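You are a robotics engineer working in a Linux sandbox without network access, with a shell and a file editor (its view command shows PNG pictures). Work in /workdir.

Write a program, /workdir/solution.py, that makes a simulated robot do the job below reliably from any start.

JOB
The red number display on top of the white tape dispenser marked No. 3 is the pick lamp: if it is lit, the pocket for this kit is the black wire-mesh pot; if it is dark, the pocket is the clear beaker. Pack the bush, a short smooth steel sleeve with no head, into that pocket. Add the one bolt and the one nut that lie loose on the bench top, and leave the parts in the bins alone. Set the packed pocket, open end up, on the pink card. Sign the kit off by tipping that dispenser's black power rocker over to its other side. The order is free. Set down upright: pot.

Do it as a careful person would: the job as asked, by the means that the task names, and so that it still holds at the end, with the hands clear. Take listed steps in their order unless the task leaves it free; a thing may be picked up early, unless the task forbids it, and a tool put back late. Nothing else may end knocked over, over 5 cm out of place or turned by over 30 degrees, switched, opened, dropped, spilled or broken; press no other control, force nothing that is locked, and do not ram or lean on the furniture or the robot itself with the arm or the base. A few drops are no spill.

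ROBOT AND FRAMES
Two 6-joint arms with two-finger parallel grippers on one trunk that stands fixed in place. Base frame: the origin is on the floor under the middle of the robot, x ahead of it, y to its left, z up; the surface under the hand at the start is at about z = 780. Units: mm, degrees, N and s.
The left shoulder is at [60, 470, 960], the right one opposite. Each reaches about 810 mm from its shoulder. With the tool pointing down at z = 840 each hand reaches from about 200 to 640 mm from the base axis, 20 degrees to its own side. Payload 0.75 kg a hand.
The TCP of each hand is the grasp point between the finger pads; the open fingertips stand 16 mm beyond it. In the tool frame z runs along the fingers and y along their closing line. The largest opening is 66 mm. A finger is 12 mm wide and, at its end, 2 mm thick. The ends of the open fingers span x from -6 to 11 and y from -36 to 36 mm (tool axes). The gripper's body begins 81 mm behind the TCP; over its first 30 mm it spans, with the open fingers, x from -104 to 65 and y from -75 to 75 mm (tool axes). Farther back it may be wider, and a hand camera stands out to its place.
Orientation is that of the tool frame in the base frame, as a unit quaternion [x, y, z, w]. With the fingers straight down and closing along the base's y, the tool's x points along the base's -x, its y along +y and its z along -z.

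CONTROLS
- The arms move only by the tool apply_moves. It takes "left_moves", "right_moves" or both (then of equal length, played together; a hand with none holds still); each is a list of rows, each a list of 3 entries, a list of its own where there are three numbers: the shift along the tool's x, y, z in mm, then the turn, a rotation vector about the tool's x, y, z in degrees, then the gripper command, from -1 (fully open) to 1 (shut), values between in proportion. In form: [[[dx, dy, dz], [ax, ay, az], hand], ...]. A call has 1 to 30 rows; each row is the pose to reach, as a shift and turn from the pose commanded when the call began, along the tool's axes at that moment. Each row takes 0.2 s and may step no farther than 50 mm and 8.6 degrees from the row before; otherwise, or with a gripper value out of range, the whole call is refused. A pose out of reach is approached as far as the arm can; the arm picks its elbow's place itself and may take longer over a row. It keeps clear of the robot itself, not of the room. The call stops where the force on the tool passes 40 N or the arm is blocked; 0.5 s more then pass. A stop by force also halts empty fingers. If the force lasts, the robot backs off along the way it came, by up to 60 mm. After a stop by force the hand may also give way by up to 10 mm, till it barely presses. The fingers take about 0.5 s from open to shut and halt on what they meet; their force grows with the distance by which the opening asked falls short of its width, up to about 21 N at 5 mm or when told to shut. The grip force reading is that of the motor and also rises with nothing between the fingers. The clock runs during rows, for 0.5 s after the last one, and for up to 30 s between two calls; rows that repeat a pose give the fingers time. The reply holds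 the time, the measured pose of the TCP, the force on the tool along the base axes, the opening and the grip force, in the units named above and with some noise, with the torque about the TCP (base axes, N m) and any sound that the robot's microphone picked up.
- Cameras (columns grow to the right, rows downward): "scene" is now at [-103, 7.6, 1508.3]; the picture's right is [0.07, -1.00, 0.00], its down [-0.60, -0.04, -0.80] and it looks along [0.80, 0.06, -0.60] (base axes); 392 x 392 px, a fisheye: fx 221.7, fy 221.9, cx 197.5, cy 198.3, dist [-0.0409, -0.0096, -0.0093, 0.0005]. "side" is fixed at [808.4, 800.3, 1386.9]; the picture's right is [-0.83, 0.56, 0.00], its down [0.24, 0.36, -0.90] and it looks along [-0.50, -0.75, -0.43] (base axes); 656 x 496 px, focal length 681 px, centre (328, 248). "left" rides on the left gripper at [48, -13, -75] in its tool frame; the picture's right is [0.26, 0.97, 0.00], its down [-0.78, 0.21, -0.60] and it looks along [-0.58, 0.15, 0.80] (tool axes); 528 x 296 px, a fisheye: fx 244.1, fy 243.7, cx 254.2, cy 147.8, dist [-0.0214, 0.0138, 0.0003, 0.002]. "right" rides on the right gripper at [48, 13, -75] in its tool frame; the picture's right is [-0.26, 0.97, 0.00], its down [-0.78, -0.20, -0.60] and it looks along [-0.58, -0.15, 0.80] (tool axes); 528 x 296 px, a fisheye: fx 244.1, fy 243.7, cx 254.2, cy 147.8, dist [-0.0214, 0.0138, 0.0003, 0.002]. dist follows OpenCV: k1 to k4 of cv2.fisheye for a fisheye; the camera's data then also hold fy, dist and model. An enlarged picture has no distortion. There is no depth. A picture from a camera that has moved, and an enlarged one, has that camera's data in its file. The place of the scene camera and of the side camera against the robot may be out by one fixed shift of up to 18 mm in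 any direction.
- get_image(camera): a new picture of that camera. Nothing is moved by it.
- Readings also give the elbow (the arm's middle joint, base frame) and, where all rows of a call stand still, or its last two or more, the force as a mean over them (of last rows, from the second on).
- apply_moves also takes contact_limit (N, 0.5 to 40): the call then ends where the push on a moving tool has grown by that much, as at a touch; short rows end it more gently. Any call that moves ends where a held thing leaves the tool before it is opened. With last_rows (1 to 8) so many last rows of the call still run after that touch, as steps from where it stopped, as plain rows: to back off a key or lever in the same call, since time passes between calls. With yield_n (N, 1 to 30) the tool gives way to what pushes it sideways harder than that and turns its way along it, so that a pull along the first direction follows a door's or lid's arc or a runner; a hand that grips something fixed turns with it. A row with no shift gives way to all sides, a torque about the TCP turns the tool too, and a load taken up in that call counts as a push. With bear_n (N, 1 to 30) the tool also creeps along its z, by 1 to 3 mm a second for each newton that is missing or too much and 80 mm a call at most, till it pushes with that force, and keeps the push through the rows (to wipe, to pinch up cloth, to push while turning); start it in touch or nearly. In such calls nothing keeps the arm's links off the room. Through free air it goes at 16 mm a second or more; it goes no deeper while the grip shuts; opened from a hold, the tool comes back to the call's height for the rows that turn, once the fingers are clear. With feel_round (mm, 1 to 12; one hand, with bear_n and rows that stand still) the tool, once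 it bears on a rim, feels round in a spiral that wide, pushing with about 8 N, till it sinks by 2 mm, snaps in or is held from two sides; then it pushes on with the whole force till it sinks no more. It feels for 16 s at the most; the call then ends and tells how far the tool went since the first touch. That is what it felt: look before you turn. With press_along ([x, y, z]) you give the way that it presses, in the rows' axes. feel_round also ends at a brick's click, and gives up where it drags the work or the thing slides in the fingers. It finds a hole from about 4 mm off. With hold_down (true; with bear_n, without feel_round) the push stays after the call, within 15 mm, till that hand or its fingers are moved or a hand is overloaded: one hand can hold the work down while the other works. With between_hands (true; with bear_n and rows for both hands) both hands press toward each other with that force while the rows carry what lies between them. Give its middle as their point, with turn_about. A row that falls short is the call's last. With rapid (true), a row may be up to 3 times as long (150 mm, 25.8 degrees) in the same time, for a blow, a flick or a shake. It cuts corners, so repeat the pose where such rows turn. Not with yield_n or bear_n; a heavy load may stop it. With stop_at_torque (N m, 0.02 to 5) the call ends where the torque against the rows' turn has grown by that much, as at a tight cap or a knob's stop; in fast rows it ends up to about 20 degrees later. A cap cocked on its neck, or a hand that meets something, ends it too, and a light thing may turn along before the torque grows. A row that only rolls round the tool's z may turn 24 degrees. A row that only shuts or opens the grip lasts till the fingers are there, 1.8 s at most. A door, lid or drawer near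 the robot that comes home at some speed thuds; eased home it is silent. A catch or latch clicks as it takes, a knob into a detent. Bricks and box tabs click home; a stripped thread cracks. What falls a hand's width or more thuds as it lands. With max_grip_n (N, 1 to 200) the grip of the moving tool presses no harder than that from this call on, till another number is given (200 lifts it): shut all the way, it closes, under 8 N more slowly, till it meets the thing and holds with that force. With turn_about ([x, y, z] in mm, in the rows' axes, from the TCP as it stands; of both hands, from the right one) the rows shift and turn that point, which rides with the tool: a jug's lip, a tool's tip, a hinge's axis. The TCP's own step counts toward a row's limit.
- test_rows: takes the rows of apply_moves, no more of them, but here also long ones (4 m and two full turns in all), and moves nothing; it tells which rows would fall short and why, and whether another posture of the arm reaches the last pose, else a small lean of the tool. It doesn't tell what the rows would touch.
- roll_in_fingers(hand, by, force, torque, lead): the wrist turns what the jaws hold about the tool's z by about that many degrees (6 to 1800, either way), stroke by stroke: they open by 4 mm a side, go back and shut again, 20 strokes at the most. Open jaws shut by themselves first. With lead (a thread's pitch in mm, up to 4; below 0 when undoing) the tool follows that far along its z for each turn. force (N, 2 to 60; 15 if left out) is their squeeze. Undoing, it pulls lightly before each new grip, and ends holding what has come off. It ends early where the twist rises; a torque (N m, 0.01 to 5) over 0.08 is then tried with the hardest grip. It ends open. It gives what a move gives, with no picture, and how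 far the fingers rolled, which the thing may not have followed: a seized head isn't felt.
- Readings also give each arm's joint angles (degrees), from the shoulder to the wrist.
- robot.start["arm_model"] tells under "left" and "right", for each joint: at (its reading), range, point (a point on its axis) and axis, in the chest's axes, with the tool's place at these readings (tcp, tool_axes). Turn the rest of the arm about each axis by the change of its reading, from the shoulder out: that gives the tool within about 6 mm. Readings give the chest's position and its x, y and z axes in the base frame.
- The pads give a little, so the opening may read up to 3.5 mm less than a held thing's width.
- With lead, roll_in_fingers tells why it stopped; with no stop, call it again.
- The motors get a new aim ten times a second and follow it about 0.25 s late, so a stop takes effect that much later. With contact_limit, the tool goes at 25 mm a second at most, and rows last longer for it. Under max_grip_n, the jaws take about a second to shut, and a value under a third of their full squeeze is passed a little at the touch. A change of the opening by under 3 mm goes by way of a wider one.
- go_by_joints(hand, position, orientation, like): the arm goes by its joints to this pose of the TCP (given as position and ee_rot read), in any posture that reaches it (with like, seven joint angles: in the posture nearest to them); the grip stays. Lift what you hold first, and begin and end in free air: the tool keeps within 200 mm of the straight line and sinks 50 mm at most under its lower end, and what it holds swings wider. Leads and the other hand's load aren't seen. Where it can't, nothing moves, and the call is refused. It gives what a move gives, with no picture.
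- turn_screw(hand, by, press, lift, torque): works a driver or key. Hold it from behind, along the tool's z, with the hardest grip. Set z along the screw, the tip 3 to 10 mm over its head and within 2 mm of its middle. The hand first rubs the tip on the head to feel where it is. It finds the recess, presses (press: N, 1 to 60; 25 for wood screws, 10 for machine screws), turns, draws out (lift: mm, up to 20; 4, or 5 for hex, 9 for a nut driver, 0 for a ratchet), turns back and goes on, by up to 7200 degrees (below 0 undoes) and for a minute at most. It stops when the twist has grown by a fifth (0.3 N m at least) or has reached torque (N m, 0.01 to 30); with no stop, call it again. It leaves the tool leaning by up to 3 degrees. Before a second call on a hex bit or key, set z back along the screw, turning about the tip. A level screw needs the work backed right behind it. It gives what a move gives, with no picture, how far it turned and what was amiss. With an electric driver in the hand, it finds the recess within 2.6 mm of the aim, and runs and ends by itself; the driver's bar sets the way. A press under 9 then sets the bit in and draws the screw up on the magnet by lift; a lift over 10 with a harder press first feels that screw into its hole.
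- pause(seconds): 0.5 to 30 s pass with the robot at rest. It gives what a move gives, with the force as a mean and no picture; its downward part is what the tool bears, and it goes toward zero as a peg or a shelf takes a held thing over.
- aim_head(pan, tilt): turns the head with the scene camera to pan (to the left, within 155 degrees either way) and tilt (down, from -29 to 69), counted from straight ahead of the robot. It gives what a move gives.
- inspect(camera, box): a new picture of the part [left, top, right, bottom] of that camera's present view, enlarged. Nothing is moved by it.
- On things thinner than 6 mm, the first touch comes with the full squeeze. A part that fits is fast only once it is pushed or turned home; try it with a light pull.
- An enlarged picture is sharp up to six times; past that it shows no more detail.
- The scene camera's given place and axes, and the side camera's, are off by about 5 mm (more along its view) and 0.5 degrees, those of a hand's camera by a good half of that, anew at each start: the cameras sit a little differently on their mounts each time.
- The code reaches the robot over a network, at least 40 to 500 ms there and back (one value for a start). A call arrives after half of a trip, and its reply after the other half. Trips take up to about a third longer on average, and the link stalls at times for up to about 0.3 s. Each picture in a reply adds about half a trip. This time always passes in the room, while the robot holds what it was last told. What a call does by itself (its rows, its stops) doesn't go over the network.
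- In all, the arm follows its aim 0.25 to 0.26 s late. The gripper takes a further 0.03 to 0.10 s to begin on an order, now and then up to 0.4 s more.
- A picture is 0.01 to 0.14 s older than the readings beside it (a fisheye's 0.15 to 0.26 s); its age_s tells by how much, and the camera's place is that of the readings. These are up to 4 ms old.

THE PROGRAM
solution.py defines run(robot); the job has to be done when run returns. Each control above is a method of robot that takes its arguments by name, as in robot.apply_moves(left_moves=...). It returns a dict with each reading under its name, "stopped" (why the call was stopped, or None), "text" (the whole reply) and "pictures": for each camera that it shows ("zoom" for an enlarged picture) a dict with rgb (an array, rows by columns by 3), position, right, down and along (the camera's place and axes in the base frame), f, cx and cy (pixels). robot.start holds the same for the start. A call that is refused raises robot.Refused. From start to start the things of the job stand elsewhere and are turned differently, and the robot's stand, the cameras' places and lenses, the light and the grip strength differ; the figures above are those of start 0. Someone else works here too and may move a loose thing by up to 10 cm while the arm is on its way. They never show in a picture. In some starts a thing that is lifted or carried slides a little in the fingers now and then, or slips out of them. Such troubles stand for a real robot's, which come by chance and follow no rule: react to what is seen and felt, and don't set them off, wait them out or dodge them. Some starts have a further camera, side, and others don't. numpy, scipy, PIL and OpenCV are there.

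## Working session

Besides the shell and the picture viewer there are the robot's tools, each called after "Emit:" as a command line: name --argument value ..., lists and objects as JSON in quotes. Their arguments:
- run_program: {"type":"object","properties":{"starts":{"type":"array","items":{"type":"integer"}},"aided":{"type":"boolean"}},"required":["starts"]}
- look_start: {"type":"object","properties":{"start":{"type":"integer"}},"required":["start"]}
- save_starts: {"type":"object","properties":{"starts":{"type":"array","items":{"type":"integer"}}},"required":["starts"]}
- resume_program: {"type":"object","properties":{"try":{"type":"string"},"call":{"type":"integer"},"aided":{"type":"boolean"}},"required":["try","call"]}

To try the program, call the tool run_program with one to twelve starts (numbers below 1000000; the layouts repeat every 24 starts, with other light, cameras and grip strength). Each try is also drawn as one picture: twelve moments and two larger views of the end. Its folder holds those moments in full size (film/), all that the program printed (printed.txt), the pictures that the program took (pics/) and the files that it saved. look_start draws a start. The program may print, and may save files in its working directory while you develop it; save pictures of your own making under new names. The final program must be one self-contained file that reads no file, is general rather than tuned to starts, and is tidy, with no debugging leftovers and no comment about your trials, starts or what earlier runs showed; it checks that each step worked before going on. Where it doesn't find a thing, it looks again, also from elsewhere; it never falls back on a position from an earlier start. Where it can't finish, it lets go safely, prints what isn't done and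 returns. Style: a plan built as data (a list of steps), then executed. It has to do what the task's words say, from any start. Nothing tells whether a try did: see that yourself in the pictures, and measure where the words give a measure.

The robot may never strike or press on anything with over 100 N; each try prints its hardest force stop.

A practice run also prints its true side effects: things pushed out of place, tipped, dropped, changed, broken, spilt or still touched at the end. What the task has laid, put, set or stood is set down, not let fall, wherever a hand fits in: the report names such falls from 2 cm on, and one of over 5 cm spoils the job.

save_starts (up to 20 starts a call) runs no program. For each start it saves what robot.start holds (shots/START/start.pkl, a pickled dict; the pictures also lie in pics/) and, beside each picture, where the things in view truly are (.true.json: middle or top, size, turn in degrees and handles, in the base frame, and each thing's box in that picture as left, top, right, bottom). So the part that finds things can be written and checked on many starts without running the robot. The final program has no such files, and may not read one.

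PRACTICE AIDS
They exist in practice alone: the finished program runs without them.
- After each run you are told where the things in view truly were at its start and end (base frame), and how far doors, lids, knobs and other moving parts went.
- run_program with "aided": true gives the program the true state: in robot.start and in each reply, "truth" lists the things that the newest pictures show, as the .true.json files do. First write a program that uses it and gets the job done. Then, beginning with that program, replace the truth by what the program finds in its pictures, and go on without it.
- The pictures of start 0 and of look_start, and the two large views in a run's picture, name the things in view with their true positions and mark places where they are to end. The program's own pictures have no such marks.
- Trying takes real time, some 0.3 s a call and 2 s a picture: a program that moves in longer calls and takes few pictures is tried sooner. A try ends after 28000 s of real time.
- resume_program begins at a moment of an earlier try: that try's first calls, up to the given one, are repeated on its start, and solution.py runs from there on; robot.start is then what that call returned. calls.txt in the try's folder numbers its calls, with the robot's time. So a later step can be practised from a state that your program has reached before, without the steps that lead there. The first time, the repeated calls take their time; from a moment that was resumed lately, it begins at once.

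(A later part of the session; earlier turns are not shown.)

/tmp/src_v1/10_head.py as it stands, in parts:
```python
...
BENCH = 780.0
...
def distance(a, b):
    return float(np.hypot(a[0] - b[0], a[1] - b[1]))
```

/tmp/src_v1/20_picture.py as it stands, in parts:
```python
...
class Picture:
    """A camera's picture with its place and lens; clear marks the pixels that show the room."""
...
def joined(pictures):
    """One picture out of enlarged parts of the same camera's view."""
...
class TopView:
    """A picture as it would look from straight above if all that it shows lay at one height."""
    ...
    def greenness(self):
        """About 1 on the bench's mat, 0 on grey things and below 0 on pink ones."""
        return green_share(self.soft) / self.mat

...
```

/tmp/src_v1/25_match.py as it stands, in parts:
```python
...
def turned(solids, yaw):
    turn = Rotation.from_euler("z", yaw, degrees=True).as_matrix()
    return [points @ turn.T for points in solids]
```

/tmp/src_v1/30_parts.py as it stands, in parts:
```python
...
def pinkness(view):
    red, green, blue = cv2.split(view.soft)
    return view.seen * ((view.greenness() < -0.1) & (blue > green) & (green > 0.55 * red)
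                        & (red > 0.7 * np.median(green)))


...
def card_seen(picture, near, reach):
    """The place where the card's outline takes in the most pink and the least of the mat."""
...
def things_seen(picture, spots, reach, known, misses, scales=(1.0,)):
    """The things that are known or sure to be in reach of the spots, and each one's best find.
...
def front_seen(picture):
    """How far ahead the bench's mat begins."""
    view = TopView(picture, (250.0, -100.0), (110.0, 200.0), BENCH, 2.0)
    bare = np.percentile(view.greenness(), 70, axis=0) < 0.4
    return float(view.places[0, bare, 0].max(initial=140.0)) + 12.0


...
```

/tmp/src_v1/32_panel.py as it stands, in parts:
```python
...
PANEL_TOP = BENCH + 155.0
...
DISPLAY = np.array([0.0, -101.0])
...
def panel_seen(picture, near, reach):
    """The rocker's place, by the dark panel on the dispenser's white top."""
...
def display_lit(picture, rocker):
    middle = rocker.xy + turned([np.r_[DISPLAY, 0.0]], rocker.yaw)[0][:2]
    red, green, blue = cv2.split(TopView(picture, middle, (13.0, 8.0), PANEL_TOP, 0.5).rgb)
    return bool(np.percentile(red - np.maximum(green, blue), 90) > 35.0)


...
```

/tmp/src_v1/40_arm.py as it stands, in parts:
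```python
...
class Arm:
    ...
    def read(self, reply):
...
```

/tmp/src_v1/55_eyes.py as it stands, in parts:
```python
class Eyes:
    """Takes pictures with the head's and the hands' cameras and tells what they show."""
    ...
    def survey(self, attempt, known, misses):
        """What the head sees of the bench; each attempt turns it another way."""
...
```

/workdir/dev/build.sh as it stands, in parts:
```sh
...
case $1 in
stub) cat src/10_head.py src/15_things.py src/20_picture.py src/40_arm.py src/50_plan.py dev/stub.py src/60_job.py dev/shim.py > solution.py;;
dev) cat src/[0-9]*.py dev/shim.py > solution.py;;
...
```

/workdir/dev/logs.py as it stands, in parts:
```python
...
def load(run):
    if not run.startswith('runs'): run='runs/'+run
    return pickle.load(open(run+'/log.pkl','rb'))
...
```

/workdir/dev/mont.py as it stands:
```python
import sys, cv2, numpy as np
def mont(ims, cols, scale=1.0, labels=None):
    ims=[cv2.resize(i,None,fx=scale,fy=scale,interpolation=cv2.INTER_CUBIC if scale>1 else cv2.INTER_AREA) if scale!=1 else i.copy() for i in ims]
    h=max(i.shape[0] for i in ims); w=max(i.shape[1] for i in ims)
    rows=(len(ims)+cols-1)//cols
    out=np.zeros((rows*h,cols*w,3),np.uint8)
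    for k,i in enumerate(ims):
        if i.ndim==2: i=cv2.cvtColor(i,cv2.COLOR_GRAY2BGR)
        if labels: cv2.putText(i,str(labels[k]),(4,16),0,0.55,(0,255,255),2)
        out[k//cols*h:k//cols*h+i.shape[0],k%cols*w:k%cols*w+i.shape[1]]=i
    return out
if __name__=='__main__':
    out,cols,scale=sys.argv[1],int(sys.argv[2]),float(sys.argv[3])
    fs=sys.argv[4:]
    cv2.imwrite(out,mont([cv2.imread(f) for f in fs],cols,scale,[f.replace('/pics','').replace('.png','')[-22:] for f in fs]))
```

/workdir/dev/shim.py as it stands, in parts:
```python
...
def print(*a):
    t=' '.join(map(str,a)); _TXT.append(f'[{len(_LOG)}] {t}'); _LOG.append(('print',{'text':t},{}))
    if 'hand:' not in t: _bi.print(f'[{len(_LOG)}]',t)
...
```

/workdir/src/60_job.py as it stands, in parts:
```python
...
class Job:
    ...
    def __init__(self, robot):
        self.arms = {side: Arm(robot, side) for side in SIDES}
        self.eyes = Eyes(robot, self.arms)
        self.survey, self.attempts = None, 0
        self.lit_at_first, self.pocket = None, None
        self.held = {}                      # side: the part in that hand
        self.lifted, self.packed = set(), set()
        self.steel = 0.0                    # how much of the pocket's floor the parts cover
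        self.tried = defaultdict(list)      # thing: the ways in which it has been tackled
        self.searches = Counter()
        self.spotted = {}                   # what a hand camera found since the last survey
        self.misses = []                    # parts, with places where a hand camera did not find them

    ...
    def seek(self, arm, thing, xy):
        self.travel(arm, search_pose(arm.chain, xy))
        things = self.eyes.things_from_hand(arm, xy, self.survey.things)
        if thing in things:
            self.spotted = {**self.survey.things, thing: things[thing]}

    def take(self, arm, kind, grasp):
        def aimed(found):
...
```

Emit:
run_program --starts '[101,102,103,104,105,106]'

```text
start 101: the program ran to its end; ended at 396 s after 194 calls; force stops 0; side effects: none; picture: runs/033_start101/film.png
truly, at the start (base frame, mm): steel spacer middle [400.0, -127.0, 785.0], turned 145.0 degrees; pen pot middle [482.0, 14.0, 829.0], turned -139.0 degrees; bolt middle [310.0, -136.0, 789.0], turned 22.0 degrees; nut middle [429.0, -306.0, 784.0], turned -171.0 degrees; index card middle [351.0, 14.0, 781.0], turned 162.0 degrees; third dispenser power switch middle [698.0, 279.0, 939.0], turned to 7.0 degrees (shut -7.0, open 7.0)
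truly, at the end (base frame, mm): steel spacer middle [351.0, 15.0, 791.0], turned -118.0 degrees; pen pot middle [345.0, 18.0, 831.0], turned -125.0 degrees; bolt middle [341.0, 19.0, 795.0], turned 58.0 degrees; nut middle [366.0, 10.0, 790.0], turned -175.0 degrees; index card middle [351.0, 14.0, 781.0], turned 162.0 degrees; third dispenser power switch middle [698.0, 279.0, 939.0], turned to -7.0 degrees (shut -7.0, open 7.0); lab beaker middle [493.0, -383.0, 827.0], turned -90.0 degrees
truly, parts that move: third dispenser power switch turns from -7 (shut) to 7 (open) degrees: 7 at the start, -7 to 7 on the way, -7 at the end; pressure roller wheel turns from 0 (shut) to 360 (open) degrees: 1.3 at the start, 1.3 to 1.3 on the way, 1.3 at the end; third dispenser mode switch turns from -7 (shut) to 7 (open) degrees: -7 at the start, -7 to -7 on the way, -7 at the end; third dispenser reel hub turns from 0 (shut) to 360 (open) degrees: 0 at the start, 0 to 0 on the way, 0 at the end; third dispenser long length key slides from 0 (shut) to 2 (open) mm: -0 at the start, -0 to -0 on the way, -0 at the end; third dispenser short length key slides from 0 (shut) to 2 (open) mm: -0 at the start, -0 to -0 on the way, -0 at the end; third dispenser tab length key slides from 0 (shut) to 2 (open) mm: -0 at the start, -0 to -0 on the way, -0 at the end; third dispenser feed key slides from 0 (shut) to 2 (open) mm: -0 at the start, -0 to -0 on the way, -0 at the end
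right hand: calibrate the camera
left hand: calibrate the camera
right hand: carry the pot
right hand: take the bolt
right hand: pack the bolt
setback: the pot is not where it was seen
right hand: pack the bolt
right hand: check the bolt
right hand: take the nut
right hand: pack the nut
right hand: check the nut
right hand: take the bush
right hand: pack the bush
right hand: check the bush
left hand: tip the rocker
the kit is packed and signed off

start 102: the program ran to its end; ended at 463 s after 223 calls; force stops 0; side effects: none; picture: runs/033_start102/film.png
truly, at the start (base frame, mm): steel spacer middle [367.0, -144.0, 785.0], turned 110.0 degrees; pen pot middle [480.0, 60.0, 829.0], turned 39.0 degrees; bolt middle [310.0, -57.0, 789.0], turned -178.0 degrees; nut middle [380.0, -53.0, 784.0], turned -149.0 degrees; index card middle [321.0, 249.0, 781.0], turned 37.0 degrees; third dispenser power switch middle [648.0, 279.0, 939.0], turned to 7.0 degrees (shut -7.0, open 7.0); third dispenser long length key middle [648.0, 197.0, 936.0], slid to -0.0 (shut 0.0, open 2.0); third dispenser mode switch middle [648.0, 142.0, 939.0], turned to -7.0 degrees (shut -7.0, open 7.0); third dispenser short length key middle [648.0, 216.0, 936.0], slid to -0.0 (shut 0.0, open 2.0); third dispenser tab length key middle [648.0, 235.0, 936.0], slid to -0.0 (shut 0.0, open 2.0); third dispenser feed key middle [648.0, 254.0, 936.0], slid to -0.0 (shut 0.0, open 2.0)
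truly, at the end (base frame, mm): steel spacer middle [321.0, 232.0, 791.0], turned -163.0 degrees; pen pot middle [323.0, 245.0, 831.0], turned 37.0 degrees; bolt middle [317.0, 251.0, 793.0], turned -156.0 degrees; nut middle [339.0, 223.0, 790.0], turned -149.0 degrees; index card middle [321.0, 249.0, 781.0], turned 37.0 degrees; third dispenser power switch middle [648.0, 279.0, 939.0], turned to -7.0 degrees (shut -7.0, open 7.0)
truly, parts that move: third dispenser power switch turns from -7 (shut) to 7 (open) degrees: 7 at the start, -7 to 7 on the way, -7 at the end; third dispenser long length key slides from 0 (shut) to 2 (open) mm: -0 at the start, -0 to -0 on the way, -0 at the end; third dispenser mode switch turns from -7 (shut) to 7 (open) degrees: -7 at the start, -7 to -7 on the way, -7 at the end; third dispenser short length key slides from 0 (shut) to 2 (open) mm: -0 at the start, -0 to -0 on the way, -0 at the end; third dispenser tab length key slides from 0 (shut) to 2 (open) mm: -0 at the start, -0 to -0 on the way, -0 at the end; third dispenser feed key slides from 0 (shut) to 2 (open) mm: -0 at the start, -0 to -0 on the way, -0 at the end; third dispenser reel hub turns from 0 (shut) to 360 (open) degrees: 0 at the start, 0 to 0 on the way, -0 at the end; third dispenser roller knob turns from -70 (shut) to 70 (open) degrees: 70 at the start, 70 to 70 on the way, 70 at the end
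right hand: calibrate the camera
left hand: calibrate the camera
left hand: carry the pot
left hand: take the bolt
left hand: pack the bolt
left hand: check the bolt
left hand: take the nut
setback: the left arm was stopped: stopped in row 9 (left hand): the held thing left the tool; the commanded pose is now the measured one
left hand: take the nut
left hand: pack the nut
left hand: check the nut
left hand: take the bush
left hand: pack the bush
left hand: check the bush
left hand: tip the rocker
the kit is packed and signed off

start 103: the program ran to its end; ended at 379 s after 212 calls; force stops 0; side effects: none; picture: runs/033_start103/film.png
truly, at the start (base frame, mm): steel spacer middle [422.0, -230.0, 785.0], turned -122.0 degrees; pen pot middle [467.0, -12.0, 829.0], turned -41.0 degrees; bolt middle [286.0, 86.0, 789.0], turned 40.0 degrees; nut middle [322.0, -277.0, 784.0], turned -93.0 degrees; index card middle [361.0, 175.0, 781.0], turned 0.0 degrees; third dispenser power switch middle [648.0, 279.0, 939.0], turned to 7.0 degrees (shut -7.0, open 7.0); lab beaker middle [443.0, -313.0, 827.0], turned -90.0 degrees; third dispenser mode switch middle [648.0, 142.0, 939.0], turned to -7.0 degrees (shut -7.0, open 7.0)
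truly, at the end (base frame, mm): steel spacer middle [339.0, 170.0, 791.0], turned -78.0 degrees; pen pot middle [359.0, 171.0, 831.0], turned -7.0 degrees; bolt middle [371.0, 177.0, 792.0], turned -63.0 degrees; nut middle [359.0, 171.0, 790.0], turned -32.0 degrees; index card middle [361.0, 175.0, 781.0], turned 0.0 degrees; third dispenser power switch middle [648.0, 279.0, 939.0], turned to -7.0 degrees (shut -7.0, open 7.0); lab beaker middle [443.0, -313.0, 827.0], turned -90.0 degrees
truly, parts that move: third dispenser power switch turns from -7 (shut) to 7 (open) degrees: 7 at the start, -7 to 7 on the way, -7 at the end; third dispenser mode switch turns from -7 (shut) to 7 (open) degrees: -7 at the start, -7 to -7 on the way, -7 at the end; pressure roller wheel turns from 0 (shut) to 360 (open) degrees: 1.3 at the start, 1.3 to 1.3 on the way, 1.3 at the end; third dispenser reel hub turns from 0 (shut) to 360 (open) degrees: 0 at the start, 0 to 0 on the way, -0 at the end; third dispenser short length key slides from 0 (shut) to 2 (open) mm: -0 at the start, -0 to -0 on the way, -0 at the end; third dispenser feed key slides from 0 (shut) to 2 (open) mm: -0 at the start, -0 to -0 on the way, -0 at the end; third dispenser long length key slides from 0 (shut) to 2 (open) mm: -0 at the start, -0 to -0 on the way, -0 at the end; third dispenser tab length key slides from 0 (shut) to 2 (open) mm: -0 at the start, -0 to -0 on the way, -0 at the end
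right hand: calibrate the camera
left hand: calibrate the camera
right hand: carry the pot
right hand: take the nut
setback: the nut is not where it was seen
right hand: take the nut
right hand: pack the nut
right hand: check the nut
right hand: take the bush
right hand: pack the bush
right hand: check the bush
left hand: take the bolt
left hand: pack the bolt
left hand: check the bolt
left hand: carry the pot
left hand: tip the rocker
the kit is packed and signed off

start 104: the program ran to its end; ended at 400 s after 213 calls; force stops 0; side effects: none; picture: runs/033_start104/film.png
truly, at the start (base frame, mm): steel spacer middle [372.0, -213.0, 785.0], turned 90.0 degrees; pen pot middle [461.0, 11.0, 829.0], turned 84.0 degrees; bolt middle [351.0, -21.0, 789.0], turned -118.0 degrees; nut middle [543.0, -120.0, 784.0], turned 37.0 degrees; index card middle [362.0, 167.0, 781.0], turned 76.0 degrees; third dispenser power switch middle [698.0, 229.0, 939.0], turned to 7.0 degrees (shut -7.0, open 7.0); lab beaker middle [456.0, -328.0, 827.0], turned -90.0 degrees
truly, at the end (base frame, mm): steel spacer middle [353.0, 140.0, 791.0], turned 150.0 degrees; pen pot middle [361.0, 162.0, 831.0], turned 90.0 degrees; bolt middle [349.0, 171.0, 795.0], turned -130.0 degrees; nut middle [358.0, 159.0, 790.0], turned 37.0 degrees; index card middle [362.0, 167.0, 781.0], turned 76.0 degrees; third dispenser power switch middle [698.0, 229.0, 939.0], turned to -7.0 degrees (shut -7.0, open 7.0); lab beaker middle [456.0, -328.0, 827.0], turned -90.0 degrees
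truly, parts that move: third dispenser power switch turns from -7 (shut) to 7 (open) degrees: 7 at the start, -7 to 7 on the way, -7 at the end; third dispenser mode switch turns from -7 (shut) to 7 (open) degrees: -7 at the start, -7 to -7 on the way, -7 at the end; third dispenser long length key slides from 0 (shut) to 2 (open) mm: -0 at the start, -0 to -0 on the way, -0 at the end; third dispenser short length key slides from 0 (shut) to 2 (open) mm: -0 at the start, -0 to -0 on the way, -0 at the end; third dispenser reel hub turns from 0 (shut) to 360 (open) degrees: 0 at the start, 0 to 0 on the way, -0 at the end; third dispenser tab length key slides from 0 (shut) to 2 (open) mm: -0 at the start, -0 to -0 on the way, -0 at the end; third dispenser feed key slides from 0 (shut) to 2 (open) mm: -0 at the start, -0 to -0 on the way, -0 at the end; pressure roller wheel turns from 0 (shut) to 360 (open) degrees: 1.3 at the start, 1.3 to 1.3 on the way, 1.3 at the end
right hand: calibrate the camera
left hand: calibrate the camera
right hand: carry the pot
right hand: take the bush
right hand: pack the bush
right hand: check the bush
right hand: take the nut
right hand: pack the nut
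right hand: check the nut
right hand: take the bolt
right hand: pack the bolt
right hand: check the bolt
left hand: carry the pot
left hand: tip the rocker
the kit is packed and signed off

start 105: the program ran to its end; ended at 350 s after 206 calls; force stops 0; side effects: none; picture: runs/033_start105/film.png
truly, at the start (base frame, mm): steel spacer middle [445.0, -339.0, 785.0], turned -54.0 degrees; pen pot middle [459.0, -156.0, 829.0], turned -67.0 degrees; bolt middle [340.0, -134.0, 789.0], turned -50.0 degrees; nut middle [356.0, -340.0, 784.0], turned -1.0 degrees; index card middle [452.0, 26.0, 781.0], turned 124.0 degrees; third dispenser power switch middle [698.0, 279.0, 939.0], turned to 7.0 degrees (shut -7.0, open 7.0)
truly, at the end (base frame, mm): steel spacer middle [447.0, 38.0, 791.0], turned 21.0 degrees; pen pot middle [452.0, 26.0, 831.0], turned -37.0 degrees; bolt middle [461.0, 21.0, 795.0], turned -114.0 degrees; nut middle [449.0, 23.0, 790.0], turned 67.0 degrees; index card middle [452.0, 26.0, 781.0], turned 124.0 degrees; third dispenser power switch middle [698.0, 279.0, 939.0], turned to -7.0 degrees (shut -7.0, open 7.0); lab beaker middle [493.0, -439.0, 827.0], turned -90.0 degrees
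truly, parts that move: third dispenser power switch turns from -7 (shut) to 7 (open) degrees: 7 at the start, -7 to 7 on the way, -7 at the end; third dispenser mode switch turns from -7 (shut) to 7 (open) degrees: -7 at the start, -7 to -7 on the way, -7 at the end; third dispenser tab length key slides from 0 (shut) to 2 (open) mm: -0 at the start, -0 to -0 on the way, -0 at the end; third dispenser feed key slides from 0 (shut) to 2 (open) mm: -0 at the start, -0 to -0 on the way, -0 at the end; third dispenser reel hub turns from 0 (shut) to 360 (open) degrees: 0 at the start, 0 to 0 on the way, 0 at the end; third dispenser roller knob turns from -70 (shut) to 70 (open) degrees: 70 at the start, 70 to 70 on the way, 70 at the end; pressure roller wheel turns from 0 (shut) to 360 (open) degrees: 1.3 at the start, 1.3 to 1.3 on the way, 1.3 at the end; third dispenser long length key slides from 0 (shut) to 2 (open) mm: -0 at the start, -0 to -0 on the way, -0 at the end
right hand: calibrate the camera
left hand: calibrate the camera
left hand: seek the card
right hand: take the nut
right hand: pack the nut
right hand: check the nut
right hand: take the bush
right hand: pack the bush
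right hand: check the bush
right hand: take the bolt
right hand: pack the bolt
right hand: check the bolt
right hand: carry the pot
left hand: carry the pot
left hand: tip the rocker
the kit is packed and signed off

start 106: the program ran to its end; ended at 361 s after 208 calls; force stops 0; side effects: none; picture: runs/033_start106/film.png
truly, at the start (base frame, mm): steel spacer middle [340.0, -217.0, 785.0], turned 159.0 degrees; pen pot middle [305.0, -40.0, 829.0], turned 92.0 degrees; bolt middle [409.0, 80.0, 789.0], turned 72.0 degrees; nut middle [494.0, -171.0, 784.0], turned 135.0 degrees; index card middle [302.0, 141.0, 781.0], turned 37.0 degrees; third dispenser power switch middle [648.0, 229.0, 939.0], turned to 7.0 degrees (shut -7.0, open 7.0); lab beaker middle [443.0, -272.0, 827.0], turned -90.0 degrees; third dispenser mode switch middle [648.0, 92.0, 939.0], turned to -7.0 degrees (shut -7.0, open 7.0)
truly, at the end (base frame, mm): steel spacer middle [316.0, 140.0, 791.0], turned 68.0 degrees; pen pot middle [302.0, 137.0, 831.0], turned 106.0 degrees; bolt middle [289.0, 134.0, 791.0], turned 115.0 degrees; nut middle [299.0, 139.0, 795.0], turned 168.0 degrees; index card middle [302.0, 141.0, 781.0], turned 37.0 degrees; third dispenser power switch middle [648.0, 229.0, 939.0], turned to -7.0 degrees (shut -7.0, open 7.0); lab beaker middle [443.0, -272.0, 827.0], turned -90.0 degrees
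truly, parts that move: third dispenser power switch turns from -7 (shut) to 7 (open) degrees: 7 at the start, -7 to 7 on the way, -7 at the end; third dispenser mode switch turns from -7 (shut) to 7 (open) degrees: -7 at the start, -7 to -7 on the way, -7 at the end; pressure roller wheel turns from 0 (shut) to 360 (open) degrees: 1.3 at the start, 1.3 to 1.3 on the way, 1.3 at the end; third dispenser reel hub turns from 0 (shut) to 360 (open) degrees: 0 at the start, 0 to 0 on the way, -0 at the end; third dispenser long length key slides from 0 (shut) to 2 (open) mm: -0 at the start, -0 to -0 on the way, -0 at the end; third dispenser short length key slides from 0 (shut) to 2 (open) mm: -0 at the start, -0 to -0 on the way, -0 at the end; third dispenser tab length key slides from 0 (shut) to 2 (open) mm: -0 at the start, -0 to -0 on the way, -0 at the end; third dispenser feed key slides from 0 (shut) to 2 (open) mm: -0 at the start, -0 to -0 on the way, -0 at the end
right hand: calibrate the camera
left hand: calibrate the camera
right hand: take the nut
setback: the nut is not in the right hand
left hand: take the bolt
left hand: pack the bolt
left hand: check the bolt
right hand: take the bush
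right hand: pack the bush
right hand: check the bush
right hand: take the nut
right hand: pack the nut
right hand: check the nut
left hand: carry the pot
left hand: tip the rocker
the kit is packed and signed off
```

```bash
cd /workdir && cat > dev/t33.py <<'E'
import sys,glob,json; sys.path.insert(0,'dev')
exec(''.join(open(f).read() for f in sorted(glob.glob('src/[0-9]*.py'))))
from mont import mont
def P(f):
    j=json.load(open(f[:-4]+'.json')); j['rgb']=cv2.imread(f)[...,::-1].copy(); return Picture(j)
d=sys.argv[1]; fs=sorted(glob.glob(d+'/pics/*.png')); ims=[]
for i,f in enumerate(fs):
    if f.endswith('_scene.png') and '000_' not in f:
        j=i+1
        while fs[j].endswith('zoom.png') and P(fs[j]).position[2]>1400:
            j+=1
            if j==len(fs): break
        pic=joined([P(g) for g in fs[j-5:j]]); mid,half=np.mean(Eyes.SPOTS,0),np.ptp(Eyes.SPOTS,axis=0)/2+108
        c=card_seen(pic,mid,half); v=TopView(pic,json.loads(sys.argv[2]),(120,120),BENCH+1,1.)
        print(f[-13:],c,'card rgb',np.median(v.soft[95:145,95:145].reshape(-1,3),0).round(),'mat',round(float(v.mat),2),np.median(v.soft.reshape(-1,3),0).round())
        ims+=[v.rgb[...,::-1].astype(np.uint8),cv2.cvtColor(np.uint8(255*pinkness(v)),cv2.COLOR_GRAY2BGR)]
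cv2.imwrite('view/a.png',mont(ims,4,1.0,['']*len(ims)))
E
python3 dev/t33.py runs/033_start105 '[460,25]'
```

```text
009_scene.png Found(xy=array([470.,  34.]), yaw=124.0, score=0.16897083818912506) card rgb [254. 247. 254.] mat 0.22 [103. 164. 136.]
023_scene.png Found(xy=array([472.,  34.]), yaw=124.0, score=0.16975100338459015) card rgb [254. 247. 254.] mat 0.22 [104. 164. 137.]
233_scene.png Found(xy=array([468.,  34.]), yaw=124.0, score=0.4522399604320526) card rgb [98. 92. 91.] mat 0.22 [ 98. 159. 131.]
```

View /workdir/view/a.png

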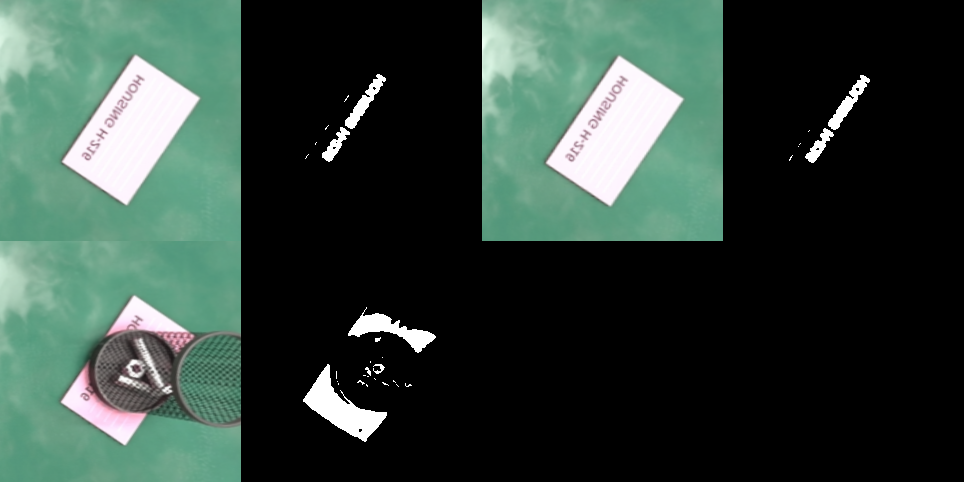

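```bash
cd /workdir && python3 - <<'E'
def sub(f,a,b):
    s=open(f).read(); assert s.count(a)==1,(f,a,s.count(a)); open(f,'w').write(s.replace(a,b))
sub('src/30_parts.py','''    red, green, blue = cv2.split(view.soft)
    return view.seen * ((view.greenness() < -0.1) & (blue > green) & (green > 0.55 * red)
                        & (red > 0.7 * np.median(green)))
''','''    """1 where the view is pink, even if bright light has bleached it, and 0 elsewhere."""
    red, green, blue = cv2.split(view.soft)
    reddish = (view.greenness() < -0.1) | ((red > 245.0) & (red > green + 2.0))
    return view.seen * (reddish & (blue > green) & (green > 0.55 * red) & (red > 0.7 * np.median(green)))
''')
sub('src/60_job.py','''            self.spotted = {**self.survey.things, thing: things[thing]}
''','''            self.spotted = {**self.survey.things, thing: things[thing]}
            self.searches[thing] = 0
''')
sub('src/60_job.py','self.searches = Counter()\n','self.searches = Counter()           # thing: how many searches for it have failed\n')
E
cat > dev/t34.py <<'E'
import sys,glob,json
exec(''.join(open(f).read() for f in sorted(glob.glob('src/[0-9]*.py'))))
cv2.setNumThreads(1)
def P(f):
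    j=json.load(open(f[:-4]+'.json')); j['rgb']=cv2.imread(f)[...,::-1].copy(); return Picture(j)
for d in sorted(glob.glob(sys.argv[1])):
    fs=sorted(glob.glob(d+'/pics/*.png')); S=[i for i,f in enumerate(fs) if f.endswith('_scene.png') and '000_' not in f]; out=[]
    for i in (S[0],S[-1]):
        j=i+1
        while j<len(fs) and fs[j].endswith('zoom.png') and P(fs[j]).position[2]>1400: j+=1
        pic=joined([P(g) for g in fs[j-5:j]]); mid,half=np.mean(Eyes.SPOTS,0),np.ptp(Eyes.SPOTS,axis=0)/2+108
        c=card_seen(pic,mid,half); rough=panel_seen(P(fs[i+1]),(660.,200.),(150.,200.)); p=P(fs[j-6]); r=panel_seen(p,rough.xy,15.)
        m=r.xy+turned([np.r_[DISPLAY,0.]],r.yaw)[0][:2]; R_,G,B=cv2.split(TopView(p,m,(13.,8.),PANEL_TOP,.5).rgb)
        if not out: v=TopView(pic,c.xy,(25,25),BENCH,1.); out+=['card rgb',np.median(v.soft.reshape(-1,3),0).round().astype(int),c.xy]
        out.append(f'| card {c.score:.2f} d{distance(c.xy,out[2]):.0f} panel {rough.score:.2f} red {np.percentile(R_-np.maximum(G,B),90):.0f}')
    print(d[5:],*out,flush=True)
E
python3 dev/t34.py 'runs/02[789]_*' > /tmp/a.txt & python3 dev/t34.py 'runs/03[23]_*' > /tmp/b.txt; wait; cat /tmp/a.txt /tmp/b.txt
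```

```text
027_start80 card rgb [254 207 235] [372. 158.] | card 1.02 d0 panel 0.72 red 119 | card 0.56 d0 panel 0.74 red 14
027_start81 card rgb [242 187 217] [456.  22.] | card 1.01 d0 panel 0.78 red 103 | card 0.49 d12 panel 0.78 red 9
027_start82 card rgb [249 195 211] [302. 134.] | card 1.03 d0 panel 0.78 red 100 | card 0.49 d2 panel 0.79 red 12
027_start83 card rgb [245 183 203] [400.  92.] | card 1.01 d0 panel 0.78 red 105 | card 0.54 d3 panel 0.79 red 11
027_start84 card rgb [249 195 228] [298.  86.] | card 1.00 d0 panel 0.78 red 105 | card 0.49 d6 panel 0.78 red 10
028_start85 card rgb [250 198 218] [322.  86.] | card 1.00 d0 panel 0.76 red 102 | card 0.53 d2 panel 0.77 red 12
028_start86 card rgb [245 201 228] [384. 246.] | card 0.96 d0 panel 0.74 red 94 | card 0.47 d3 panel 0.76 red 10
028_start87 card rgb [252 204 226] [308. 162.] | card 1.01 d0 panel 0.77 red 103 | card 0.50 d3 panel 0.79 red 12
028_start88 card rgb [253 204 230] [386.  46.] | card 0.99 d0 panel 0.72 red 110 | card 0.50 d0 panel 0.72 red 12
028_start89 card rgb [252 198 219] [318.   2.] | card 0.98 d0 panel 0.78 red 109 | card 0.52 d3 panel 0.80 red 12
029_start90 card rgb [246 183 210] [306. 288.] | card 0.99 d0 panel 0.78 red 103 | card 0.51 d2 panel 0.80 red 11
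029_start91 card rgb [252 205 232] [372.  76.] | card 0.99 d0 panel 0.74 red 104 | card 0.50 d27 panel 0.74 red 12
029_start92 card rgb [253 186 211] [320. 224.] | card 1.00 d0 panel 0.78 red 116 | card 0.54 d0 panel 0.78 red 13
029_start93 card rgb [250 190 211] [298.  66.] | card 1.00 d0 panel 0.80 red 110 | card 0.56 d3 panel 0.81 red 12
029_start94 card rgb [253 215 246] [468. -90.] | card 1.01 d0 panel 0.77 red 109 | card 0.47 d3 panel 0.78 red 12
032_start100 card rgb [238 211 240] [344.  -8.] | card 0.99 d0 panel 0.74 red 83 | card 0.45 d2 panel 0.73 red 9
032_start95 card rgb [248 199 230] [352.  30.] | card 1.01 d0 panel 0.76 red 103 | card 0.49 d2 panel 0.77 red 11
032_start96 card rgb [254 212 238] [404. -60.] | card 1.01 d0 panel 0.76 red 111 | card 0.58 d2 panel 0.77 red 13
032_start97 card rgb [241 183 209] [344. 164.] | card 1.02 d0 panel 0.79 red 100 | card 0.54 d2 panel 0.79 red 10
032_start98 card rgb [250 200 226] [460. -16.] | card 1.02 d0 panel 0.76 red 106 | card 0.52 d4 panel 0.75 red 11
032_start99 card rgb [222 175 196] [416.  86.] | card 0.99 d0 panel 0.78 red 92 | card 0.47 d2 panel 0.79 red 9
033_start101 card rgb [231 174 195] [340. -10.] | card 1.01 d0 panel 0.80 red 99 | card 0.55 d4 panel 0.79 red 9
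033_start102 card rgb [223 173 191] [334. 254.] | card 1.00 d0 panel 0.78 red 91 | card 0.44 d0 panel 0.77 red 10
033_start103 card rgb [252 200 227] [360. 184.] | card 1.03 d0 panel 0.77 red 106 | card 0.49 d0 panel 0.76 red 12
033_start104 card rgb [248 188 217] [362. 170.] | card 1.03 d0 panel 0.80 red 103 | card 0.56 d0 panel 0.80 red 11
033_start105 card rgb [254 248 254] [470.  34.] | card 0.97 d0 panel 0.66 red 119 | card 0.50 d2 panel 0.66 red 16
033_start106 card rgb [251 197 223] [304. 142.] | card 1.02 d0 panel 0.78 red 107 | card 0.52 d0 panel 0.77 red 11
```

```bash
cd /workdir && cat > dev/t35.py <<'E'
import sys,glob,json
exec(''.join(open(f).read() for f in sorted(glob.glob('src/[0-9]*.py'))))
cv2.setNumThreads(1)
def P(f,g=1.):
    j=json.load(open(f[:-4]+'.json')); j['rgb']=np.clip(cv2.imread(f)[...,::-1]*g,0,255).astype(np.uint8); return Picture(j)
for spec in sys.argv[1:]:
    d,gains=spec.split(':'); d='runs/'+d
    fs=sorted(glob.glob(d+'/pics/*.png')); i=[i for i,f in enumerate(fs) if f.endswith('_scene.png') and '000_' not in f][0]
    for g in map(float,gains.split(',')):
        rough=panel_seen(P(fs[i+1],g),(660.,200.),(150.,200.)); p=P(fs[i+2],g); r=panel_seen(p,rough.xy,15.)
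        false=max(panel_seen(P(fs[i],g),(660.,y),(150.,150.)).score for y in(-150.,-450.))
        pic=joined([P(f,g) for f in fs[i+3:i+8]]); th,best=things_seen(pic,Eyes.SPOTS,108.,{},[])
        print(d[5:],g,f'panel {rough.score:.2f} {r.xy} false {false:.2f} lit {display_lit(p,r)} front {front_seen(pic)}',*(f'{k.name}{"" if k in th else "?"} {v.score:.2f}{v.xy.round().astype(int)}' for k,v in best.items()),flush=True)
E
python3 dev/t35.py 033_start105:1,1.1,1.25 033_start102:0.6 > /tmp/a.txt & python3 dev/t35.py 028_start88:1,1.25,1.4 032_start99:0.6 > /tmp/b.txt; wait; cat /tmp/a.txt /tmp/b.txt
```

```text
033_start105 1.0 panel 0.66 [717. 292.] false 0.35 lit True front 296.0 card 0.97[470  34] pot 0.44[ 480 -151] beaker 0.39[ 514 -439] bolt 0.56[ 357 -128] nut 0.51[ 375 -338] bush 0.48[ 466 -336]
033_start105 1.1 panel 0.60 [719. 292.] false 0.35 lit True front 296.0 card? 0.17[472  34] pot 0.45[ 480 -151] beaker 0.40[ 514 -439] bolt 0.56[ 357 -128] bush 0.49[ 466 -336] nut 0.48[ 375 -338]
033_start105 1.25 panel 0.52 [719. 292.] false 0.34 lit True front 296.0 card? 0.18[472  34] pot 0.47[ 480 -151] beaker 0.41[ 514 -439] bolt 0.55[ 357 -128] bush 0.49[ 466 -336] nut 0.43[ 376 -338]
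033_start102 0.6 panel 0.78 [664. 281.] false 0.35 lit True front 244.0 card 1.00[334 254] pot 0.29[495  63] beaker 0.28[ 452 -196] nut 0.52[392 -51] bush 0.39[ 380 -142] bolt? 0.33[321 -55]
028_start88 1.0 panel 0.72 [667. 276.] false 0.39 lit True front 240.0 card 0.99[386  46] pot 0.38[ 347 -225] beaker 0.40[ 457 -474] nut 0.61[ 376 -322] bolt 0.51[ 415 -127] bush? 0.24[220 110]
028_start88 1.25 panel 0.64 [669. 275.] false 0.39 lit True front 240.0 card 0.35[386  48] pot 0.40[ 347 -225] beaker 0.43[ 457 -474] nut 0.60[ 376 -322] bolt 0.53[ 415 -127] bush? 0.27[443  26]
028_start88 1.4 panel 0.58 [669. 275.] false 0.39 lit True front 240.0 card? 0.20[386  46] pot 0.41[ 347 -225] beaker 0.44[ 457 -474] nut 0.58[ 376 -322] bolt 0.54[ 415 -127] bush? 0.27[444  26]
032_start99 0.6 panel 0.78 [657. 285.] false 0.38 lit True front 234.0 card 0.99[416  86] pot 0.31[483 -68] beaker 0.31[ 441 -437] nut 0.52[ 456 -222] bolt 0.50[ 385 -204] bush 0.43[ 341 -286]
```

```bash
cd /workdir && md5sum solution.py dev/final_v2.py && ls src && cat dev/build.sh && grep -n "0.55" src/55_eyes.py
```

```text
2ab5122624f441f83f66619b020f52fa  solution.py
2ab5122624f441f83f66619b020f52fa  dev/final_v2.py
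10_head.py
15_things.py
20_picture.py
25_match.py
30_parts.py
32_panel.py
40_arm.py
50_plan.py
52_fingers.py
55_eyes.py
60_job.py
#!/bin/sh
# usage: build.sh stub|dev|final
cd /workdir
case $1 in
stub) cat src/10_head.py src/15_things.py src/20_picture.py src/40_arm.py src/50_plan.py dev/stub.py src/60_job.py dev/shim.py > solution.py;;
dev) cat src/[0-9]*.py dev/shim.py > solution.py;;
final) cat src/[0-9]*.py > solution.py;;
esac
python3 -c "import solution" && wc -l solution.py
47:            if rough.score > 0.55:
```

```bash
cd /workdir && cat src/*.py > /tmp/cat.py; diff /tmp/cat.py dev/final_v2.py | head -80
```

```text
337d336
<     """1 where the view is pink, even if bright light has bleached it, and 0 elsewhere."""
339,340c338,339
<     reddish = (view.greenness() < -0.1) | ((red > 245.0) & (red > green + 2.0))
<     return view.seen * (reddish & (blue > green) & (green > 0.55 * red) & (red > 0.7 * np.median(green)))
---
>     return view.seen * ((view.greenness() < -0.1) & (blue > green) & (green > 0.55 * red)
>                         & (red > 0.7 * np.median(green)))
1140c1139
<         self.searches = Counter()           # thing: how many searches for it have failed
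---
>         self.searches = Counter()
1238d1236
<             self.searches[thing] = 0
```

```bash
cd /workdir && cat src/10_head.py src/15_things.py src/20_picture.py src/25_match.py
```

```text
"""Pack a bush, a bolt and a nut into the pocket that the pick lamp names, set the pocket
on the pink card and tip the tape dispenser's power rocker.

The head camera surveys the bench, a plan is built from what it shows as a list of steps,
and the steps are carried out under the eye of the hand cameras. Each step checks its own
result; after a failed step, and after the last one, the bench is surveyed anew.

Units are mm, degrees and N. A pose is the array [x, y, z, yaw, lean x, lean y]: the point
between the fingertips, the hand's turn about the vertical, and the angles by which the
fingers point away from straight down.
"""
from collections import Counter, defaultdict, namedtuple
from functools import lru_cache
from itertools import product

import cv2
import numpy as np
from scipy import fft, ndimage
from scipy.spatial.transform import Rotation

BENCH = 780.0
SIDES = ("right", "left")


class Setback(Exception):
    """A step did not work out, so the bench has to be surveyed again."""


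def heading(degrees):
    angle = np.radians(degrees)
    return np.stack([np.cos(angle), np.sin(angle)], axis=-1)


def bearing(vector):
    return float(np.degrees(np.arctan2(vector[1], vector[0])))


def wrapped(degrees, period=360.0):
    return (degrees + period / 2) % period - period / 2


def distance(a, b):
    return float(np.hypot(a[0] - b[0], a[1] - b[1]))



# ---------------------------------------------------------------------------- the things

Ring = namedtuple("Ring", "height radii")
Cup = namedtuple("Cup", "name radius height rim foot")
POT = Cup("pot", 40.0, 98.0, Ring(97.0, (36.6, 40.0)), Ring(6.0, (41.0,)))
BEAKER = Cup("beaker", 36.0, 95.0, Ring(95.0, (33.6, 36.4)), Ring(3.0, (22.8, 27.0)))
CUPS = (POT, BEAKER)

Kind = namedtuple("Kind", "name length grip height period")
BOLT = Kind("bolt", 58.0, 10.0, 17.0, 360.0)
BUSH = Kind("bush", 32.0, 10.0, 11.0, 180.0)
NUT = Kind("nut", 18.5, 16.0, 8.0, 60.0)
KINDS = (BOLT, BUSH, NUT)

Card = namedtuple("Card", "name size")
CARD = Card("card", (127.0, 76.0))

Switch = namedtuple("Switch", "name top half")
ROCKER = Switch("rocker", BENCH + 161.0, 6.5)

CAMERA = namedtuple("Camera", "name")("camera")

Found = namedtuple("Found", "xy yaw score")
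Survey = namedtuple("Survey", "front back rocker lit things hints")


# ---------------------------------------------------------------------------- pictures

FAINT = 8.0         # grey levels per pixel at which an edge counts half


class Picture:
    """A camera's picture with its place and lens; clear marks the pixels that show the room."""

    def __init__(self, data):
        self.rgb = data["rgb"]
        self.position = np.array(data["position"])
        self.axes = np.array([data["right"], data["down"], data["along"]]).T
        self.focal = np.array([data["f"], data.get("fy", data["f"])])
        self.centre = np.array([data["cx"], data["cy"]])
        self.dist = data.get("dist") if data.get("model") == "fisheye" else None
        self.size = np.array(self.rgb.shape[1::-1])
        self.clear = np.ones(self.rgb.shape[:2], np.uint8)

    def project(self, points):
        local = (np.asarray(points) - self.position) @ self.axes
        across, depth = local[..., :2], local[..., 2:]
        if self.dist is None:
            return self.centre + self.focal * across / np.maximum(depth, 1.0)
        off_axis = np.linalg.norm(across, axis=-1, keepdims=True) + 1e-9
        angle = np.arctan2(off_axis, depth)
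        bent = angle * np.polyval([*self.dist[::-1], 1.0], np.minimum(angle * angle, 2.5))
        return self.centre + self.focal * across * bent / off_axis

    def box_round(self, point, radius):
        """The square of the picture that holds a ball of this radius round the point."""
        half = self.focal[0] * radius / np.linalg.norm(point - self.position)
        half = min(half, self.size.min() / 2 - 1)
        middle = np.clip(self.project(point), half, self.size - 1 - half)
        return [int(round(edge)) for edge in np.r_[middle - half, middle + half]]

    def hide(self, points):
        """Marks the convex solid with these corners as being in the way."""
        cv2.fillConvexPoly(self.clear, cv2.convexHull(self.project(points).astype(np.int32)), 0)


def joined(pictures):
    """One picture out of enlarged parts of the same camera's view."""
    focal = np.median([picture.focal[0] for picture in pictures])
    spans = np.array([[(edge - picture.centre) * focal / picture.focal for edge in (0, picture.size)]
                      for picture in pictures])
    centre = -spans[:, 0].min(axis=0)
    size = tuple(int(side) for side in spans[:, 1].max(axis=0) + centre)
    total = np.zeros((size[1], size[0], 4), np.float32)
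    for picture, (low, _) in zip(pictures, spans):
        weight = np.outer(*(np.bartlett(side) for side in picture.size[::-1]))[..., None]
        layers = np.dstack([picture.rgb * weight, weight]).astype(np.float32)
        total += cv2.warpAffine(layers, np.c_[np.diag(focal / picture.focal), low + centre], size)
    right, down, along = pictures[0].axes.T
    whole = Picture({"rgb": total[..., :3] / (total[..., 3:] + 1e-9), "position": pictures[0].position,
                     "right": right, "down": down, "along": along,
                     "f": focal, "cx": centre[0], "cy": centre[1]})
    whole.clear = (total[..., 3] > 1e-4).astype(np.uint8)
    return whole


def green_share(rgb):
    return (rgb[..., 1] - rgb[..., 0]) / (rgb[..., 1] + rgb[..., 0] + 20.0)


def grid(half, grain):
    """Offsets on a level grid: columns run along the base's x and rows along its y."""
    counts = (np.broadcast_to(half, 2) / grain).astype(int)
    return grain * np.stack(np.meshgrid(*(np.arange(-count, count + 1) for count in counts)), axis=-1)


class TopView:
    """A picture as it would look from straight above if all that it shows lay at one height."""

    def __init__(self, picture, centre, half, height, grain):
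        self.centre, self.height, self.grain = np.array(centre[:2], dtype=float), height, grain
        self.eye = picture.position - np.r_[self.centre, height]
        self.offsets = grid(half, grain)
        self.places = self.centre + self.offsets
        pixels = picture.project(np.dstack([self.places, np.full(self.places.shape[:2], height)]))
        pixels = pixels.astype(np.float32)
        spacing = picture.focal[0] * grain / np.linalg.norm(self.eye)
        smooth = cv2.GaussianBlur(picture.rgb.astype(np.float32), (0, 0), max(0.45 * spacing, 0.3))
        self.rgb = cv2.remap(smooth, pixels, None, cv2.INTER_LINEAR, borderMode=cv2.BORDER_REPLICATE)
        self.soft = cv2.GaussianBlur(self.rgb, (0, 0), 0.7)
        clear = cv2.remap(picture.clear, pixels, None, cv2.INTER_NEAREST)
        self.seen = cv2.erode(clear, np.ones((5, 5))).astype(np.float32)
        self.mat = max(np.percentile(green_share(smooth[::4, ::4]), 80), 0.12)

    def greenness(self):
        """About 1 on the bench's mat, 0 on grey things and below 0 on pink ones."""
        return green_share(self.soft) / self.mat

    def greyness(self):
        greenness = self.greenness()
        return self.seen * np.clip(np.minimum(1.0 - greenness, 1.2 + 3.0 * greenness), 0.0, 1.0)

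    def gradients(self):
        dx, dy = (cv2.Sobel(self.soft, -1, order, 1 - order, scale=0.125) for order in (1, 0))
        return [self.seen * (a * b).mean(axis=2) for a, b in ((dx, dx), (dy, dy), (dx, dy))]

    def edges(self):
        """Two channels that hold each edge's direction, as a doubled angle, and its strength."""
        xx, yy, xy = self.gradients()
        strength = np.sqrt(xx + yy) + 1e-3
        scale = strength * (cv2.dilate(strength, np.ones((3, 3))) + FAINT)
        return (xx - yy) / scale, 2.0 * xy / scale

    def stencil(self, solids, half, scale=1.0):
        """How convex solids that stand at the view's centre cover the view, out to half mm."""
        size, fine = 2 * int(half / self.grain) + 1, 4
        canvas = np.zeros((size * fine, size * fine), np.uint8)
        for corners in solids:
            rays = corners - (0.0, 0.0, self.height) - self.eye
            flat = self.eye[:2] - rays[:, :2] * self.eye[2] / rays[:, 2:]
            spots = np.round(8 * (fine * (scale * flat / self.grain + size / 2) - 0.5)).astype(np.int32)
            cv2.fillConvexPoly(canvas, cv2.convexHull(spots), 255, shift=3)
        return cv2.resize(canvas, (size, size), interpolation=cv2.INTER_AREA).astype(np.float32) / 255.0

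    def peak(self, scores, yaws=0.0):
        """The best place of a map of scores."""
        spot = np.unravel_index(scores.argmax(), scores.shape)
        return Found(self.places[spot], float(np.broadcast_to(yaws, scores.shape)[spot]), float(scores[spot]))


class Matcher:
    """Slides kernels over as many channels and adds up what they measure."""

    def __init__(self, *channels):
        self.shape = np.array(channels[0].shape)
        self.padded = [fft.next_fast_len(int(side), real=True) for side in self.shape]
        self.spectra = fft.rfft2(np.float32(channels), self.padded)

    def scores(self, *kernels):
        """The score at each place; it is 0 where the kernels would reach beyond the channels."""
        spectrum = (self.spectra * fft.rfft2(np.float32(kernels), self.padded).conj()).sum(axis=0)
        rows, columns = self.shape - len(kernels[0]) + 1
        return np.pad(fft.irfft2(spectrum, self.padded)[:rows, :columns], len(kernels[0]) // 2)

    def best_turns(self, kernels_at, yaws, scales=(1.0,)):
        """At each place the best score among these turns and scales, and the turn that gives it."""
        best, best_yaw = np.full(self.shape, -np.inf), np.zeros(self.shape)
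        for yaw, scale in product(yaws, scales):
            scores = self.scores(*kernels_at(yaw, scale))
            best_yaw[scores > best] = yaw
            best = np.maximum(best, scores)
        return best, best_yaw


def outline(*stencils, weight=1.0):
    """The two kernels that measure how much of the stencils' outlines lies on edges."""
    kernels = np.zeros((3, *stencils[0].shape), np.float32)
    for stencil in stencils:
        dy, dx = np.gradient(cv2.GaussianBlur(stencil, (0, 0), 0.5))
        strength = np.hypot(dx, dy) + 1e-6
        kernels += [(dx * dx - dy * dy) / strength, 2.0 * dx * dy / strength, strength]
    return weight * kernels[:2] / (weight * kernels[2]).sum()


def grown(stencil, pixels):
    return np.maximum(stencil, ndimage.distance_transform_edt(stencil < 0.5) <= pixels)


def contrast(stencil, pixels):
    """The kernel that measures the stencil's inside against a band round it."""
    band = grown(stencil, pixels) - stencil
    return stencil / stencil.sum() - band / band.sum()


def prism(radius, corners, low, high, phase=0.0):
    ring = radius * heading(phase + np.arange(corners) * 360.0 / corners)
    return np.vstack([np.c_[ring, np.full(corners, z)] for z in (low, high)])


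def lying(points, height):
    """An upright solid, laid along x with its axis at this height over the bench."""
    return points[:, ::-1] + (0.0, 0.0, BENCH + height)


def slab(xs, ys, z):
    return np.array([(x, y, z) for x in xs for y in ys], dtype=float)


def turned(solids, yaw):
    turn = Rotation.from_euler("z", yaw, degrees=True).as_matrix()
    return [points @ turn.T for points in solids]
```

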